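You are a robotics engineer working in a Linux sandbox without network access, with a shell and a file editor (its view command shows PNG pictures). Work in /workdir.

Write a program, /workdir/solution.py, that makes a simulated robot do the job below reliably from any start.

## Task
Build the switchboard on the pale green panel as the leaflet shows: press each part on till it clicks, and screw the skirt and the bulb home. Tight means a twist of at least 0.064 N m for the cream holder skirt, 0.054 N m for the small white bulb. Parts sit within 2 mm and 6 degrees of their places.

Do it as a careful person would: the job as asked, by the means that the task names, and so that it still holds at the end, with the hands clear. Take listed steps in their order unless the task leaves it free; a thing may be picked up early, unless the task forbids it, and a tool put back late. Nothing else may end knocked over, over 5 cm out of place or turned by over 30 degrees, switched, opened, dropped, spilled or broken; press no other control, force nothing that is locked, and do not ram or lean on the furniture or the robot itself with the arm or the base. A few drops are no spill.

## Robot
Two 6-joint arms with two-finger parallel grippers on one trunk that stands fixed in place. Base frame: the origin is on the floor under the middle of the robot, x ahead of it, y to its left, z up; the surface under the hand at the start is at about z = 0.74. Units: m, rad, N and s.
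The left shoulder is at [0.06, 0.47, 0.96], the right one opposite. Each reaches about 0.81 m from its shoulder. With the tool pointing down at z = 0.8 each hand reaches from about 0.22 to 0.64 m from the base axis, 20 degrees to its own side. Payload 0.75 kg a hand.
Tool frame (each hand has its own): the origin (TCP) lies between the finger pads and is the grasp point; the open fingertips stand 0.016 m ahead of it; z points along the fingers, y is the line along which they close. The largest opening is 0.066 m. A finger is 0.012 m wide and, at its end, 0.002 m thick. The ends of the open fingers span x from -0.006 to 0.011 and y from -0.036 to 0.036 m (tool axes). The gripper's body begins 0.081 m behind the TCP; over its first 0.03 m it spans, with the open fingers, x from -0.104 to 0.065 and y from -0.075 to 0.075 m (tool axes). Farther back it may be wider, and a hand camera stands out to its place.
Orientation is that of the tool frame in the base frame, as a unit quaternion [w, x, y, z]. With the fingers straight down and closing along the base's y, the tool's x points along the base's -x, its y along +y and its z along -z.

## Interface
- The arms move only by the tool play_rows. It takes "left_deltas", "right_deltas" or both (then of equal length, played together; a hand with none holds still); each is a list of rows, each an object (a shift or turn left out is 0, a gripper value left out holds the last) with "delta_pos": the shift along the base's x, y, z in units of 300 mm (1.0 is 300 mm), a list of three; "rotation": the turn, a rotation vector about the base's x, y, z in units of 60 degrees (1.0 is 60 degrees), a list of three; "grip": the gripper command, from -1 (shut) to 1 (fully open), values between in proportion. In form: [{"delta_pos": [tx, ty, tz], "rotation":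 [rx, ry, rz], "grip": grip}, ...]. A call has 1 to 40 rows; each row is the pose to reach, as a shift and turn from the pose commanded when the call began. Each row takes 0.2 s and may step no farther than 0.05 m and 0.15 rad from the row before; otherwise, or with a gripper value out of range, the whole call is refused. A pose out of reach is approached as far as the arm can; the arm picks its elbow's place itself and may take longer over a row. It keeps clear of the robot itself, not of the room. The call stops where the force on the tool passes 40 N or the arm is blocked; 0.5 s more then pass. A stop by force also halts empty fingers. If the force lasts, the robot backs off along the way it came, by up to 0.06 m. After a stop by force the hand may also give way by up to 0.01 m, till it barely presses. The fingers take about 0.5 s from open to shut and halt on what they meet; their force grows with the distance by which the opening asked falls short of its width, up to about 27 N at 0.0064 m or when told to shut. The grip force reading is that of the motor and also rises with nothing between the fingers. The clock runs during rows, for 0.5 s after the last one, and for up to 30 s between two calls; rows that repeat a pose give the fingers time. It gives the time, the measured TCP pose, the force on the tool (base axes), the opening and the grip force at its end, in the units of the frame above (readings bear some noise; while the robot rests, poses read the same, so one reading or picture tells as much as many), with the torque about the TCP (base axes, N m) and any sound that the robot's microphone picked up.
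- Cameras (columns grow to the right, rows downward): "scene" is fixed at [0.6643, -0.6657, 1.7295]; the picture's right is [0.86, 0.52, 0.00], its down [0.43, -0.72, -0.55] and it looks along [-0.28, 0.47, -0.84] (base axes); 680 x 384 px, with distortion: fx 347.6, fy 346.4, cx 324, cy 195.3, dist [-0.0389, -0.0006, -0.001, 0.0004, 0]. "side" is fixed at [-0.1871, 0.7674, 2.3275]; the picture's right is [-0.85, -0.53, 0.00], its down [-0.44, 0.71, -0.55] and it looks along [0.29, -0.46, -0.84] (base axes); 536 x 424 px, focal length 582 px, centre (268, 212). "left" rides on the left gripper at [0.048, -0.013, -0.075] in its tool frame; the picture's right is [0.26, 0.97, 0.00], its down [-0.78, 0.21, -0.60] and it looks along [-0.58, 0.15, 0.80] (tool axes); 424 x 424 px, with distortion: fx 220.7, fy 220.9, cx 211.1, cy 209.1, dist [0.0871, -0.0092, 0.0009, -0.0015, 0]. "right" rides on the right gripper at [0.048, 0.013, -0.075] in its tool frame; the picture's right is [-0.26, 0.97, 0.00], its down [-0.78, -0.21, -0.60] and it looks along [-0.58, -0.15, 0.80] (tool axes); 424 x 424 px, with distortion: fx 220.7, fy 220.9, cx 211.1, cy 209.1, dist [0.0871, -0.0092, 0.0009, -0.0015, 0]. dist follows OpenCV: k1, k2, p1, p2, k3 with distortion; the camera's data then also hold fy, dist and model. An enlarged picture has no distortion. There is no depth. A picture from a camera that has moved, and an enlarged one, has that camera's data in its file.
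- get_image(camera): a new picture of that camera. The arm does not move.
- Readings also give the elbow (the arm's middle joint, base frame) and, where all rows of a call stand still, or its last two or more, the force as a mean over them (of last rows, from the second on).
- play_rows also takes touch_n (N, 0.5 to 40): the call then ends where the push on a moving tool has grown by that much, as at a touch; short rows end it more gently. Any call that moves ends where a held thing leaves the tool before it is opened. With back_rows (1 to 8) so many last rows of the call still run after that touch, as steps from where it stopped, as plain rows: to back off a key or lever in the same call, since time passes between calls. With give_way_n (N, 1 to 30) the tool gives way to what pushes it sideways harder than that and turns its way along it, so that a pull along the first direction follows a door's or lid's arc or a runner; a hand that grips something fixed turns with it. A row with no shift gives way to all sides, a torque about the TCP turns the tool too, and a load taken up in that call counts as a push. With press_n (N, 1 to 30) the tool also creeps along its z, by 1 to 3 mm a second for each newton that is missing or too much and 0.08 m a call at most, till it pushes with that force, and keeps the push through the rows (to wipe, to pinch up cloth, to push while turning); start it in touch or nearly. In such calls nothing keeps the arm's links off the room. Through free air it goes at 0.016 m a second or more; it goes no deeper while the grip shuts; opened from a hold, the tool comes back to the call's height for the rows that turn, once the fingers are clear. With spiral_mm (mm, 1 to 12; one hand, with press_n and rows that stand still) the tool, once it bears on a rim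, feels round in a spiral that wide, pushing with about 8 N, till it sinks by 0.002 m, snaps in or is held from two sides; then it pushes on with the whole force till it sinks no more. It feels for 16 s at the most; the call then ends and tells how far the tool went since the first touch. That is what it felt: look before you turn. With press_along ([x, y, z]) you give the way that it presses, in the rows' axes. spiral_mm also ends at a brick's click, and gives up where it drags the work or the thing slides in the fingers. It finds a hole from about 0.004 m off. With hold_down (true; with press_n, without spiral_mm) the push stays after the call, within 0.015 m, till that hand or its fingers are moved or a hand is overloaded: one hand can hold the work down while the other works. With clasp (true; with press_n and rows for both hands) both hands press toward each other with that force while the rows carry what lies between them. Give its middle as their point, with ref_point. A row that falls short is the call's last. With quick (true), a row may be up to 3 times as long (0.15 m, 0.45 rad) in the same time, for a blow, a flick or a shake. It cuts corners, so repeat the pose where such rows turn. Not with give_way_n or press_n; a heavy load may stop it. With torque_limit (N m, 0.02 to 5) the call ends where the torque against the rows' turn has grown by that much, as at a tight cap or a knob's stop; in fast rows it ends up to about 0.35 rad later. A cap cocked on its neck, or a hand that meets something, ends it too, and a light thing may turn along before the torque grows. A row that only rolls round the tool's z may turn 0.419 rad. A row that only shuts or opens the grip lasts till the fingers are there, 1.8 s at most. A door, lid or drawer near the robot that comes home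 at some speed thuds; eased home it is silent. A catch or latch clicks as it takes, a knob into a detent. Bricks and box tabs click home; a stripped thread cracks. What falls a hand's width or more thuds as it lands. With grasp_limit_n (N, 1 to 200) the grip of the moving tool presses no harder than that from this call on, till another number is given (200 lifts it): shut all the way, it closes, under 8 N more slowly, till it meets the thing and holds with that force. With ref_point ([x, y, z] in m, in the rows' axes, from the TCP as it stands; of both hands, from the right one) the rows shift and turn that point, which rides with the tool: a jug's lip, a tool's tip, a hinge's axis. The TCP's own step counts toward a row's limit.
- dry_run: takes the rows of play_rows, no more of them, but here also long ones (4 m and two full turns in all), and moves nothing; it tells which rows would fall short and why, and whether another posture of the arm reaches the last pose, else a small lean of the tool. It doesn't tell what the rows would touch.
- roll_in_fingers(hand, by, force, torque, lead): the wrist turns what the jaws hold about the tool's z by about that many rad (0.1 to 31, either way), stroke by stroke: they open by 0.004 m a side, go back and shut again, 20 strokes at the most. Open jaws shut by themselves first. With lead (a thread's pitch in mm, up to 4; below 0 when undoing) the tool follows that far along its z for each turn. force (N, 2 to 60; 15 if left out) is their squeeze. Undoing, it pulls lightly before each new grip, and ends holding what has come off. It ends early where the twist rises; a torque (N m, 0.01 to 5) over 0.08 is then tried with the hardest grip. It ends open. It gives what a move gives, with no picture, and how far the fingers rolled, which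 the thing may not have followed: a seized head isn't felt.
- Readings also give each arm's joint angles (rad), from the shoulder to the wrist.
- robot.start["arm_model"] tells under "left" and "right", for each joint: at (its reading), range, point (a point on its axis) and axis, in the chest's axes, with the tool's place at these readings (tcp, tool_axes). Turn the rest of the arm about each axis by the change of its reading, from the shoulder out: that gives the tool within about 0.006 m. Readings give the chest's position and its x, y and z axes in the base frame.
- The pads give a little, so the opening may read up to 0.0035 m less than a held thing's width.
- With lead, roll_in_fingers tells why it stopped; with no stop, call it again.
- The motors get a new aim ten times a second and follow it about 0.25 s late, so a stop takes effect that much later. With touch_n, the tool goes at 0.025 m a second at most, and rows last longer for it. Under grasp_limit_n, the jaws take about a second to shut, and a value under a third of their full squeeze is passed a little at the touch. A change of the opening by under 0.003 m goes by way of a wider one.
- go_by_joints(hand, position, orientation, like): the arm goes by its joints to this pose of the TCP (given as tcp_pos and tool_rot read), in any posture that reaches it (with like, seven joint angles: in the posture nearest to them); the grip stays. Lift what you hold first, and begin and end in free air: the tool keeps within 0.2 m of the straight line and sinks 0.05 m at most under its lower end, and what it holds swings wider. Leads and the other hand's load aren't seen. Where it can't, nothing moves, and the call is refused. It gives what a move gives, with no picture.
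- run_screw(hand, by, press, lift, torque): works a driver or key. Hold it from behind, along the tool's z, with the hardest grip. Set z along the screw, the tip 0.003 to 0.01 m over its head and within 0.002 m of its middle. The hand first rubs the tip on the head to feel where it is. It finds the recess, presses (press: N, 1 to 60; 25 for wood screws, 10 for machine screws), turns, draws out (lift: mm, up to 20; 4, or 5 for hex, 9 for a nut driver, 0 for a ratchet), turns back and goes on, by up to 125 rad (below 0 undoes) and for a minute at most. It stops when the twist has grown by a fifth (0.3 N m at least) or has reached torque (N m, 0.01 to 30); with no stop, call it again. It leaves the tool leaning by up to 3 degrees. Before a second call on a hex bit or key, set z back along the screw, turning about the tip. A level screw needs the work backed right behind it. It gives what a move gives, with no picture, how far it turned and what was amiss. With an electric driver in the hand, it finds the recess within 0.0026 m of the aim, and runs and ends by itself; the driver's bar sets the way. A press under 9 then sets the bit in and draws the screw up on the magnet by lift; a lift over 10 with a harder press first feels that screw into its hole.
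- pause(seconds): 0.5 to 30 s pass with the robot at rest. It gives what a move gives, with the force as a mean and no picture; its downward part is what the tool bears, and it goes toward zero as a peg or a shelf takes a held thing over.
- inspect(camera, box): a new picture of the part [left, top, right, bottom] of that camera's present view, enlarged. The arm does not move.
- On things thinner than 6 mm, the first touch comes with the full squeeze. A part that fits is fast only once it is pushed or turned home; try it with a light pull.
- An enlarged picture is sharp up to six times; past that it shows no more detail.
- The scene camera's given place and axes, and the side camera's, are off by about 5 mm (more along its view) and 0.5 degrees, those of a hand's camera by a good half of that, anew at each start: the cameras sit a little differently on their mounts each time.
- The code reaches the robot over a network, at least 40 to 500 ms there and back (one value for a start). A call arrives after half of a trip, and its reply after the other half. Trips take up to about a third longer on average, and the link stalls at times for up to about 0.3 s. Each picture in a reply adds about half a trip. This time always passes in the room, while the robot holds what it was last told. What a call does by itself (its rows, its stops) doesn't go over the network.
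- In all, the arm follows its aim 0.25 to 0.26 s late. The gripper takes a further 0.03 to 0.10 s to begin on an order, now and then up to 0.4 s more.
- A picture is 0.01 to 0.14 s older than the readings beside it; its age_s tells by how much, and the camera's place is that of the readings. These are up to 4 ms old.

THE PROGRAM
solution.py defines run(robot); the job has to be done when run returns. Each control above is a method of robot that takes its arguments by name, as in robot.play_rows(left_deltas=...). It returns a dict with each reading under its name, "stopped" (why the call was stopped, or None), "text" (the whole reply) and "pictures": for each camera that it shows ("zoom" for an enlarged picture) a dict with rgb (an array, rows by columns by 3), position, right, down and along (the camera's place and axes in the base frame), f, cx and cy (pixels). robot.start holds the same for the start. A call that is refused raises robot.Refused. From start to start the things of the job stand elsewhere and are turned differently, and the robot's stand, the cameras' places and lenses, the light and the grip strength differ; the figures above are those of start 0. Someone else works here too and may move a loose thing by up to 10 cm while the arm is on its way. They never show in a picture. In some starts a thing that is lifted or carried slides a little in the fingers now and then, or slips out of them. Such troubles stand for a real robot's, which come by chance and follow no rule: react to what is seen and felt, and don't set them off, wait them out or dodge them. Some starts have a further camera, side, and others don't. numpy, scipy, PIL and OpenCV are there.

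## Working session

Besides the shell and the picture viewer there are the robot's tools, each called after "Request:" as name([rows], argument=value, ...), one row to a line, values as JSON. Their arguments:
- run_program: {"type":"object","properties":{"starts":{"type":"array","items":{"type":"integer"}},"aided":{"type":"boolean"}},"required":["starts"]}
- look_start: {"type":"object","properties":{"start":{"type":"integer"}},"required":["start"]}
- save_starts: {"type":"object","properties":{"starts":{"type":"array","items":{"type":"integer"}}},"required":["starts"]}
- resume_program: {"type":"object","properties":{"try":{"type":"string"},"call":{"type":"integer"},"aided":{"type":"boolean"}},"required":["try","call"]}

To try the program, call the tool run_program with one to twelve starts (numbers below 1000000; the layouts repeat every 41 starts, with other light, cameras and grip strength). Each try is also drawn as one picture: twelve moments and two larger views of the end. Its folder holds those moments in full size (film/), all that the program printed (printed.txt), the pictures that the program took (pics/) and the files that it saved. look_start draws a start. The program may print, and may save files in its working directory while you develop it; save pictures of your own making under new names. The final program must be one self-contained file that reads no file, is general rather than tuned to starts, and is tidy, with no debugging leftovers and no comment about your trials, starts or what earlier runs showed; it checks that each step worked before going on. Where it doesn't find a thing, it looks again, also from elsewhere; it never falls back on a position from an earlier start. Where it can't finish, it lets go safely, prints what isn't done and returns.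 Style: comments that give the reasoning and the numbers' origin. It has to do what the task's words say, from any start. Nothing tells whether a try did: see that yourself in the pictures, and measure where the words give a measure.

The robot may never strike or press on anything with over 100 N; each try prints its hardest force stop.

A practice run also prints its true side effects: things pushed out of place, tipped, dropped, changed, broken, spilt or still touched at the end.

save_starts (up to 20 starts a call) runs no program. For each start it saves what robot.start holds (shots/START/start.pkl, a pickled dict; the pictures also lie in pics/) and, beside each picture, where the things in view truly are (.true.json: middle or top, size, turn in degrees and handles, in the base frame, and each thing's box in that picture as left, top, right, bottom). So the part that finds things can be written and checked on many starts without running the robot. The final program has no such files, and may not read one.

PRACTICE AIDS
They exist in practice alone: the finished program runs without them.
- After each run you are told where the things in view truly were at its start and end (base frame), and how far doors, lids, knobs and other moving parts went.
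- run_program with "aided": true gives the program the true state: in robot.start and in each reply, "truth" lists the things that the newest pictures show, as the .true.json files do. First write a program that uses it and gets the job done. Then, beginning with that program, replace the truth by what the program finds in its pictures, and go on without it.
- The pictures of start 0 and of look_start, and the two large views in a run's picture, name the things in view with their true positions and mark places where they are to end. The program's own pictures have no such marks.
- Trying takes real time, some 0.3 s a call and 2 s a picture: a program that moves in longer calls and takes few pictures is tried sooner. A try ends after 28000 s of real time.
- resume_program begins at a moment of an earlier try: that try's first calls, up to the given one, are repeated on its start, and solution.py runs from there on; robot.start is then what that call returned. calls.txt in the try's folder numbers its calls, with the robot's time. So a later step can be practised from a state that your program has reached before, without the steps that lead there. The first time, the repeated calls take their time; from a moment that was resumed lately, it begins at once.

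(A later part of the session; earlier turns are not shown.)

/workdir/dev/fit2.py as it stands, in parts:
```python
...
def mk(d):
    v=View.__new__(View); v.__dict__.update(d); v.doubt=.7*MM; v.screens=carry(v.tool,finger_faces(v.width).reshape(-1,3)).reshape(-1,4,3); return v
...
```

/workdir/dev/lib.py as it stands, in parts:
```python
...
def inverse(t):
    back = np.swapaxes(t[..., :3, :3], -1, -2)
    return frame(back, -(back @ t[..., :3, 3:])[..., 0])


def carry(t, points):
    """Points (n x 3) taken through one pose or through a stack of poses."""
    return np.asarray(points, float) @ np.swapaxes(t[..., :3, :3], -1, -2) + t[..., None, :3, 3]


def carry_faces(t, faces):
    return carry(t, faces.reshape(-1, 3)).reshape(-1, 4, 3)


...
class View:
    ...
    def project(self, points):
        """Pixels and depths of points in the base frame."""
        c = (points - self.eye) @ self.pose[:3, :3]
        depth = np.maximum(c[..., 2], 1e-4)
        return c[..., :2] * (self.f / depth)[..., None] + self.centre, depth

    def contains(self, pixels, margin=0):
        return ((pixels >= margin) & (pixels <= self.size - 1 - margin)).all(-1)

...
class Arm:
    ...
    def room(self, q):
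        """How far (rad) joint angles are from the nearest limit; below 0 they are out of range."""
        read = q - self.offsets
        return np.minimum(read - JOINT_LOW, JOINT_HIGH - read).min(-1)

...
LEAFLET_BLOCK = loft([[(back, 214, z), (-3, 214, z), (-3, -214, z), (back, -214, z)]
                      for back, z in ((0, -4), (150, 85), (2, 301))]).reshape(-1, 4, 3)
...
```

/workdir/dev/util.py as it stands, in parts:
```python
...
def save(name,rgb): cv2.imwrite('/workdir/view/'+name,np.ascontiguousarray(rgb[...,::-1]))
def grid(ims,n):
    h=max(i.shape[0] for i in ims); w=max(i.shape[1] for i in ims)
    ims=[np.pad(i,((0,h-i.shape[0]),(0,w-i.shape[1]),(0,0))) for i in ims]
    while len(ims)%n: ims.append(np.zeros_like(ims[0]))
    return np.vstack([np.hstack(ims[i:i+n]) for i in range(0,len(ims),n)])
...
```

View /workdir/view/a.png

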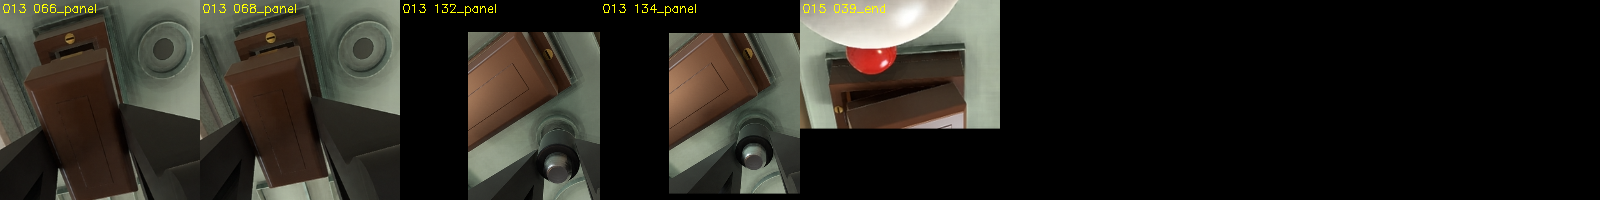

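View /workdir/runs/015_start0/film.png

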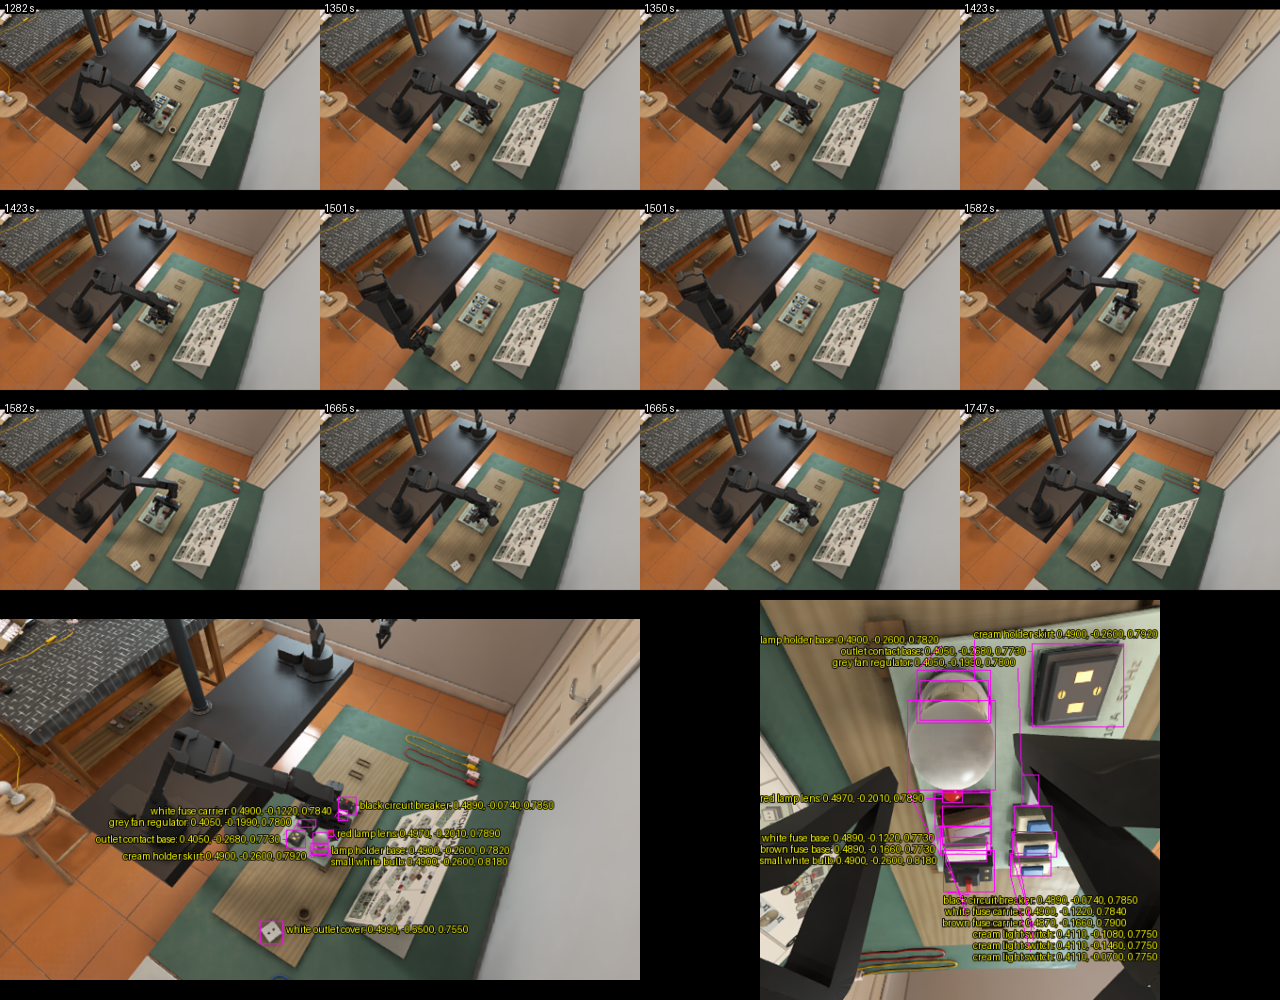

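```bash
cd /workdir && python3 - <<'EOF'
import sys; sys.path.insert(0,'/workdir/dev')
from fit2 import *
st=pickle.load(open('runs/013_start0/state_00.pkl','rb')); room=st[2]['room'][2]; L=room['leaflet'][1]; P=room['panel'][1]
print(inverse(P)@L)
ims=[]
for f in sorted(glob.glob('runs/013_start0/v_001*.pkl')):
    v=mk(pickle.load(open(f,'rb'))[0])
    for X in carry(L,[[0,-.21,0.02],[0,.21,0.02]]):
      if v.contains(v.project(X)[0],0):
        im=v.rgb.copy()
        for q in carry_faces(L,LEAFLET_BLOCK):
            u,d=v.project(np.vstack([np.linspace(q[k],q[k-1],30) for k in range(4)]))
            for a in u[d>.03]: cv2.circle(im,tuple(a.clip(-999,999).astype(int)),1,(255,0,255),-1)
        ims.append(im)
save('a.png',grid(ims[:4],4))
EOF
```

```text
[[ 0.86  0.03  0.5   0.26]
 [-0.02  1.   -0.02 -0.1 ]
 [-0.5   0.    0.86 -0.02]
 [ 0.    0.    0.    1.  ]]
```

View /workdir/view/a.png

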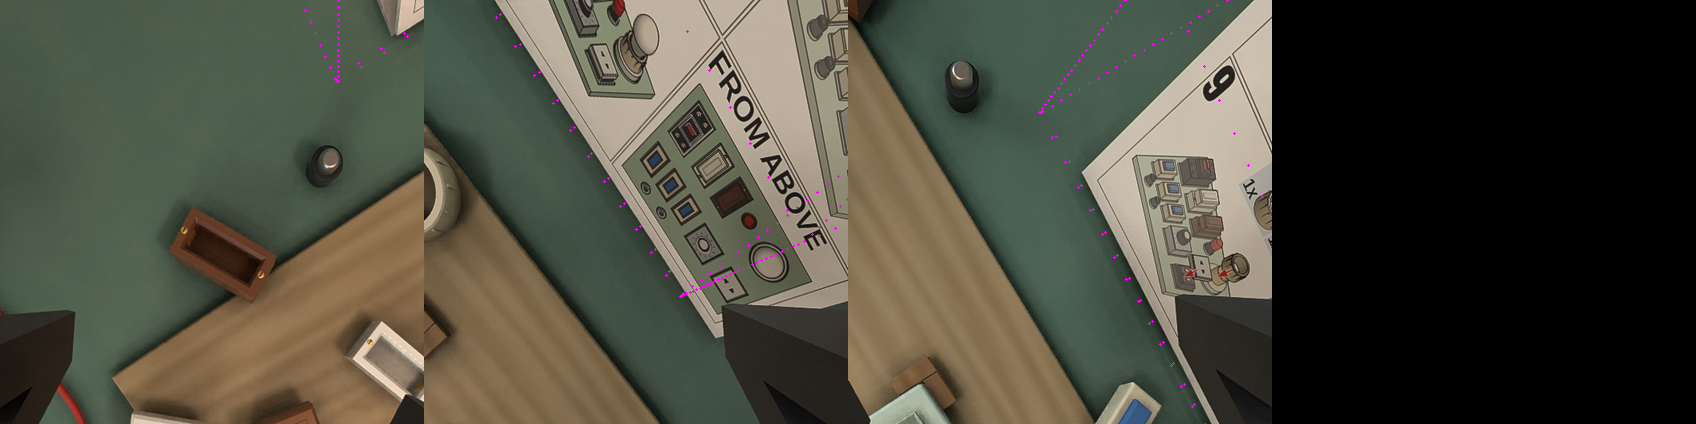

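```bash
cd /workdir; wc -l src/*.py dev/*.py; ls runs
```

```text
   118 src/a_geometry.py
   251 src/b_arm.py
   100 src/c_panel.py
   159 src/d_shapes.py
   108 src/d_table.py
   163 src/e_room.py
   202 src/f_find.py
    90 src/f_fit.py
   206 src/g_plan.py
   178 src/h_work.py
   184 src/i_job.py
    74 dev/ba0.py
     1 dev/cfg.py
    25 dev/col0.py
    19 dev/det0.py
    16 dev/feas0.py
    52 dev/fit0.py
    48 dev/fit1.py
    33 dev/fit2.py
    64 dev/fit3.py
    29 dev/fit4.py
    17 dev/fit5.py
    15 dev/fit6.py
    24 dev/grip0.py
    51 dev/harness.py
    83 dev/kin0.py
    27 dev/lag0.py
  1767 dev/lib.py
    37 dev/m_cal.py
    49 dev/m_data.py
    39 dev/m_ins.py
    11 dev/m_job.py
    21 dev/m_probe.py
    24 dev/m_pull.py
    31 dev/m_screw.py
    17 dev/m_stiff.py
    17 dev/mosaic.py
     7 dev/ov.py
    31 dev/panels.py
    21 dev/shapes0.py
    10 dev/show9.py
    32 dev/util.py
  4451 total
003_start0
004_start0
005_start0
006_start0
007_start0
008_start0
009_start0
009_start20
009_start36
010_start0
011_start0
012_start0
013_start0
014_start0
015_start0
```

```bash
cd /workdir; cat src/a_geometry.py src/b_arm.py
```

```text
import itertools

import cv2
import numpy as np
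from scipy.optimize import least_squares
from scipy.spatial.transform import Rotation

MM = 0.001
DEG = np.pi / 180
UP = np.array([0.0, 0.0, 1.0])


# ---------------------------------------------------------------------------------------------
# Poses and pictures
# ---------------------------------------------------------------------------------------------

def spin(axis, angle):
    """Turn about the x (0), y (1) or z (2) axis; `angle` may be an array."""
    angle = np.asarray(angle, float)
    i, j = (axis + 1) % 3, (axis + 2) % 3
    m = np.zeros(angle.shape + (3, 3))
    m[..., axis, axis] = 1
    m[..., i, i] = m[..., j, j] = np.cos(angle)
    m[..., j, i] = np.sin(angle)
    m[..., i, j] = -m[..., j, i]
    return m


def turn(vector):
    return Rotation.from_rotvec(vector).as_matrix()


def turn_vector(matrix):
    return Rotation.from_matrix(matrix).as_rotvec()


def frame(rotation=np.eye(3), position=(0, 0, 0)):
    """4 x 4 pose; both arguments may carry leading array axes."""
    rotation, position = np.asarray(rotation, float), np.asarray(position, float)
    t = np.zeros(np.broadcast_shapes(rotation.shape[:-2], position.shape[:-1]) + (4, 4))
    t[..., :3, :3], t[..., :3, 3], t[..., 3, 3] = rotation, position, 1
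    return t


def inverse(t):
    back = np.swapaxes(t[..., :3, :3], -1, -2)
    return frame(back, -(back @ t[..., :3, 3:])[..., 0])


def carry(t, points):
    """Points (n x 3) taken through one pose or through a stack of poses."""
    return np.asarray(points, float) @ np.swapaxes(t[..., :3, :3], -1, -2) + t[..., None, :3, 3]


def carry_faces(t, faces):
    return carry(t, faces.reshape(-1, 3)).reshape(-1, 4, 3)


def shifted(t, offset):
    return frame(t[..., :3, :3], t[..., :3, 3] + offset)


def unit(v):
    v = np.asarray(v, float)
    return v / np.maximum(np.linalg.norm(v, axis=-1, keepdims=True), 1e-12)


def angle_between(a, b):
    return np.arccos(np.clip(np.sum(unit(a) * unit(b), -1), -1, 1))


def gap(a, b):
    """Distance and angle from one pose to another."""
    return (np.linalg.norm(a[:3, 3] - b[:3, 3]),
            np.linalg.norm(turn_vector(a[:3, :3] @ b[:3, :3].T)))


def blend(a, b, share):
    rotation = turn(share * turn_vector(b[:3, :3] @ a[:3, :3].T)) @ a[:3, :3]
    return frame(rotation, a[:3, 3] + share * (b[:3, 3] - a[:3, 3]))


def camera_pose(picture):
    u, _, vt = np.linalg.svd(np.array([picture[k] for k in ("right", "down", "along")]).T)
    return frame(u @ vt, picture["position"])


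class View:
    """An enlarged picture (these have no distortion) with the pose of its camera."""

    def __init__(self, picture, pose):
        self.rgb = np.asarray(picture["rgb"])
        self.f = float(picture["f"])
        self.centre = np.array([picture["cx"], picture["cy"]], float)
        self.size = np.array(self.rgb.shape[1::-1])
        self.pose = pose

    @property
    def eye(self):
        return self.pose[:3, 3]

    def project(self, points):
        """Pixels and depths of points in the base frame."""
        c = (points - self.eye) @ self.pose[:3, :3]
        depth = np.maximum(c[..., 2], 1e-4)
        return c[..., :2] * (self.f / depth)[..., None] + self.centre, depth

    def contains(self, pixels, margin=0):
        return ((pixels >= margin) & (pixels <= self.size - 1 - margin)).all(-1)

    def rays(self, pixels):
        flat = (np.asarray(pixels, float) - self.centre) / self.f
        return np.concatenate([flat, np.ones_like(flat[..., :1])], -1) @ self.pose[:3, :3].T

    def on_level(self, pixels, z):
        """Where the pixels' rays meet the level plane at height z."""
        rays = self.rays(pixels)
        return self.eye + rays * ((z - self.eye[2]) / np.minimum(rays[..., 2], -1e-6))[..., None]
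# ---------------------------------------------------------------------------------------------
# The arms
# ---------------------------------------------------------------------------------------------

# Link lengths from robot.start["arm_model"]. The left arm is the right one with joints 1, 4 and
# 6 counted the other way round, so one set of formulas serves both.
UPPER_ARM, ELBOW_BEND = np.hypot(0.06, 0.3), np.arctan2(0.06, 0.3)
FOREARM, HAND = 0.3, 0.1998
# The joints' ranges, less room for calibration offsets and lag. The elbow and the wrist pitch
# also keep off their straight positions, where friction alone reads as 40 N.
JOINT_LOW = np.array([-2.9, -1.7, 0.74, -2.9, 0.25, -2.9])
JOINT_HIGH = np.array([2.9, 1.16, 2.9, 2.9, 2.1, 2.9])
# Half the dead band that friction gives each joint, and the sag under the arm's weight, as
# small steps up and down show them. They only start the running estimate in Arm.
PLAY = np.array([0.17, 1.1, 0.55, 0.35, 0.3, 0.2]) * DEG
SAG = np.array([0.0, 0.2, 1.0, 0.0, -0.5, 0.0]) * DEG
# The servos' stiffness in N m a radian: pressing on the board showed about 290 for the shoulder,
# and the others stand to it as is usual for this kind of arm.
STIFFNESS = np.array([45, 290, 250, 11, 40, 11])
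DOWNWARD = np.diag([-1.0, 1.0, -1.0])
FULL_OPENING = 0.066


def forward(q, shoulder):
    """Tool pose(s) at joint angles q."""
    q = np.moveaxis(np.asarray(q, float), -1, 0)
    upper, fore = q[1] + ELBOW_BEND, q[1] + q[2]
    out = UPPER_ARM * np.sin(upper) + FOREARM * np.sin(fore)
    wrist = np.stack([out * np.cos(q[0]), out * np.sin(q[0]),
                      UPPER_ARM * np.cos(upper) + FOREARM * np.cos(fore)], -1)
    rotation = spin(2, q[0]) @ spin(1, fore) @ spin(2, q[3]) @ spin(1, q[4]) @ spin(2, q[5])
    return frame(rotation, shoulder + wrist + HAND * rotation[..., 2])


def backward(tool, shoulder):
    """Joint angles (elbow up, wrist pitched down) for tool pose(s); too far gives a straight arm."""
    x, y, z = np.moveaxis(tool[..., :3, 3] - HAND * tool[..., :3, 2] - shoulder, -1, 0)
    cosine = (x * x + y * y + z * z - UPPER_ARM ** 2 - FOREARM ** 2) / (2 * UPPER_ARM * FOREARM)
    elbow = np.arccos(np.clip(cosine, -1, 1))
    upper = (np.arctan2(np.hypot(x, y), z)
             - np.arctan2(FOREARM * np.sin(elbow), UPPER_ARM + FOREARM * np.cos(elbow)))
    waist = np.arctan2(y, x)
    m = np.swapaxes(spin(2, waist) @ spin(1, upper + elbow), -1, -2) @ tool[..., :3, :3]
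    return np.stack([waist, upper - ELBOW_BEND, elbow + ELBOW_BEND,
                     np.arctan2(m[..., 1, 2], m[..., 0, 2]),
                     np.arccos(np.clip(m[..., 2, 2], -1, 1)),
                     np.arctan2(m[..., 2, 1], -m[..., 2, 0])], -1)


def grip_for(opening):
    return float(np.clip(2 * opening / FULL_OPENING - 1, -1, 1))


class Trouble(Exception):
    """A step has gone wrong in a way that another try may put right."""


class Arm:
    """One arm, addressed in true joint angles: the readings plus the calibrated offsets."""

    def __init__(self, robot, name):
        self.robot, self.name = robot, name
        self.side = 1 if name == "left" else -1
        start = robot.start
        self.shoulder = np.array(start["arm_model"][name]["point"][1]) + start["chest position"]
        self.lens, self.sounds = start["pictures"][name], ""
        self.note(start)
        self.given_mount = inverse(self.read_pose) @ camera_pose(self.lens)
        self.mount = self.given_mount
        self.offsets = np.zeros(6)
        self.base = np.eye(4)
        self.aim = self.read.copy()
        self.grip = 1.0
        # A joint that last moved in direction s rests at aim + sag - s * play. A Kalman filter
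        # a joint keeps (sag, play) up to date.
        self.lag = np.stack([SAG, PLAY], -1)
        self.lag_doubt = np.array([np.diag([0.7 * DEG, 0.3 * w]) ** 2 for w in PLAY])

    def note(self, reply):
        """Take over the readings of a reply."""
        def value(key):
            return np.array(reply[f"{self.name}_{key}"], float)

        rotation = Rotation.from_quat(np.roll(value("tool_rot"), -1)).as_matrix()
        self.read_pose = frame(rotation, value("tcp_pos"))
        self.read = backward(self.read_pose, self.shoulder)
        self.force, self.torque = value("ft_force"), value("wrist_torque")
        self.width, self.squeeze = float(value("width")), float(value("finger_force"))
        self.reply = reply
        self.listen(reply)

    def listen(self, reply):
        self.sounds += "".join(line for line in reply["text"].splitlines() if line.startswith("heard"))

    # ----- kinematics

    @property
    def q(self):
        return self.read + self.offsets

    @property
    def pose(self):
        return self.pose_at(self.q)

    def pose_at(self, q):
        return self.base @ forward(q, self.shoulder)

    def joints_for(self, tool):
        return backward(inverse(self.base) @ tool, self.shoulder)

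    def room(self, q):
        """How far (rad) joint angles are from the nearest limit; below 0 they are out of range."""
        read = q - self.offsets
        return np.minimum(read - JOINT_LOW, JOINT_HIGH - read).min(-1)

    def jacobian(self, q):
        here, moved = self.pose_at(q), self.pose_at(q + 1e-6 * np.eye(6))
        return np.hstack([moved[:, :3, 3] - here[:3, 3],
                          turn_vector(moved[:, :3, :3] @ here[:3, :3].T)]).T / 1e-6

    # ----- moving

    def play(self, aims, grips=None, **options):
        """Send the joint aims as rows, splitting steps that are too long for one row."""
        grips = [self.grip] * len(aims) if grips is None else grips
        steps, last = [], self.aim
        for aim, grip in zip(aims, grips):
            distance, angle = gap(forward(last, self.shoulder), forward(aim, self.shoulder))
            count = int(max(distance / 0.046, angle / 0.138)) + 1
            steps += [(last + (aim - last) * (k + 1) / count, grip) for k in range(count)]
            last = aim
        for first in range(0, len(steps), 40):
            origin, rows = forward(self.aim, self.shoulder), []
            for aim, grip in steps[first:first + 40]:
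                tool = forward(aim, self.shoulder)
                rotation = turn_vector(tool[:3, :3] @ origin[:3, :3].T)
                rows.append({"delta_pos": ((tool[:3, 3] - origin[:3, 3]) / 0.3).tolist(),
                             "rotation": (rotation / (60 * DEG)).tolist(), "grip": float(grip)})
            self.note(self.robot.play_rows(**{f"{self.name}_deltas": rows}, **options))
            self.aim, self.grip = aim, grip
            if self.reply["stopped"]:
                # The robot has dropped the rest of the rows; it now aims about where it is.
                self.aim = self.read - self.lag[:, 0]
                self.lag_doubt[:, 0, 0] += (0.7 * DEG) ** 2
                return self.reply["stopped"]
            if "out of reach" in self.reply["text"]:
                # The rows fell short, so the robot's aim is no longer known: set it afresh.
                self.jump(self.q)
                return "out of reach"
        return None

    def aims_for(self, path):
        """Aims that lead each joint by its dead band, and the way each joint moves last."""
        aims, last, ways = [], self.q, np.zeros(6)
        for q in path:
            # Steps under 0.03 degrees are within the readings' noise and keep the old way.
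            moving = np.abs(q - last) > 0.03 * DEG
            ways = np.where(moving, np.sign(q - last), ways)
            last = np.where(moving, q, last)
            aims.append(q - self.offsets - self.lag[:, 0] + ways * self.lag[:, 1])
        return aims, ways

    def follow(self, path, rest=1, opening=None):
        """Go through free air along true joint angles, then stand still for `rest` rows."""
        before = self.read
        aims, ways = self.aims_for(path)
        aims += [aims[-1]] * rest
        stopped = self.play(aims, None if opening is None else [grip_for(opening)] * len(aims))
        if stopped:
            raise Trouble(stopped)
        travel = np.linalg.norm((self.read - before)[:5])
        for j in range(6):
            self.lag_doubt[j, 0, 0] += (0.03 * DEG) ** 2 + (min(travel, 0.6) * 0.8 * DEG) ** 2
            if ways[j] and abs(self.read[j] - before[j]) > 0.15 * DEG:
                h = np.array([1.0, -ways[j]])
                spread = self.lag_doubt[j] @ h
                gain = spread / (h @ spread + (0.13 * DEG) ** 2)
                self.lag[j] += gain * (self.read[j] - self.aim[j] - h @ self.lag[j])
                self.lag_doubt[j] -= np.outer(gain, spread)

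    def joint_line(self, start, goal):
        """Joint angles from start to goal, a row apart."""
        fine = start + np.linspace(0, 1, 9)[:, None] * (goal - start)
        tools = self.pose_at(fine)
        distance, angle = np.max([gap(a, b) for a, b in zip(tools, tools[1:])], 0) * 8
        count = int(max(distance / 0.038, angle / 0.115, np.abs(goal - start).max() / 0.2)) + 1
        return [start + (goal - start) * (k + 1) / count for k in range(count)]

    def straight_line(self, start, goal, step=0.02):
        """Joint angles along a straight way of the tool."""
        distance, angle = gap(start, goal)
        count = int(max(distance / step, angle / 0.1)) + 1
        return list(self.joints_for(np.array([blend(start, goal, (k + 1) / count)
                                              for k in range(count)])))

    def move(self, goal, step=0.02, rest=1):
        self.follow(self.straight_line(self.pose, goal, step), rest)

    def open_to(self, opening, **options):
        """Move the fingers alone; 0 shuts them on what is between them."""
        self.play([self.aim] * 2, [grip_for(opening)] * 2, **options)

    def raised(self, q, height):
        """Joint angles with the tool higher. The shoulder alone does it, which always works."""
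        out = np.linalg.norm((self.pose_at(q)[:3, 3] - self.shoulder)[:2])
        return q - np.eye(6)[1] * height / max(out, 0.25)

    def settle(self, goal, within=0.7 * MM, tries=4):
        """Work off what friction left of the way to the goal; gives the distance that remains."""
        for _ in range(tries):
            distance, angle = gap(self.pose, goal)
            if distance < within and angle < 0.8 * DEG:
                break
            self.follow([self.joints_for(goal)])
        return gap(self.pose, goal)[0]

    def jump(self, q):
        """Go by the robot's own joint move, after which the aim is known exactly."""
        aim = q - self.offsets
        tool = forward(aim, self.shoulder)
        like = np.insert(aim * [-self.side, 1, 1, -self.side, 1, -self.side], 2, 0)
        orientation = np.roll(Rotation.from_matrix(tool[:3, :3]).as_quat(), 1)
        self.note(self.robot.go_by_joints(hand=self.name, position=tool[:3, 3].tolist(),
                                          orientation=orientation.tolist(), like=like.tolist()))
        self.aim = aim

    # ----- looking

    def look(self, points=None, margin=1.15):
        """An enlarged picture round the given points (the whole view without them)."""
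        size = self.lens["rgb"].shape[0]
        middle, half = np.full(2, size / 2), size / 2
        if points is not None:
            c = carry(inverse(self.pose @ self.mount), points)
            flat = np.clip(c[:, :2] / np.maximum(c[:, 2:], 1e-3), -1.2, 1.2)
            r2 = (flat ** 2).sum(1, keepdims=True)
            k1, k2 = self.lens["dist"][:2]
            pixels = (flat * (1 + k1 * r2 + k2 * r2 ** 2) * self.lens["f"]
                      + [self.lens["cx"], self.lens["cy"]]).clip(0, size)
            # Enlarging more than six times adds no detail.
            half = np.clip(np.ptp(pixels, axis=0).max() / 2 * margin, size / 12, size / 2)
            middle = np.clip((pixels.min(0) + pixels.max(0)) / 2, half, size - half)
        box = np.clip(np.round(np.r_[middle - half, middle + half]), 0, size).astype(int)
        reply = self.robot.inspect(camera=self.name, box=box.tolist())
        picture = reply["pictures"]["zoom"]
        self.listen(reply)
        read = backward(camera_pose(picture) @ inverse(self.given_mount), self.shoulder)
        view = View(picture, self.pose_at(read + self.offsets) @ self.mount)
        view.read, view.tool, view.width = read, self.pose_at(read + self.offsets), self.width
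        view.screens, view.doubt = carry_faces(view.tool, finger_faces(self.width)), 1.0 * MM
        return view
```

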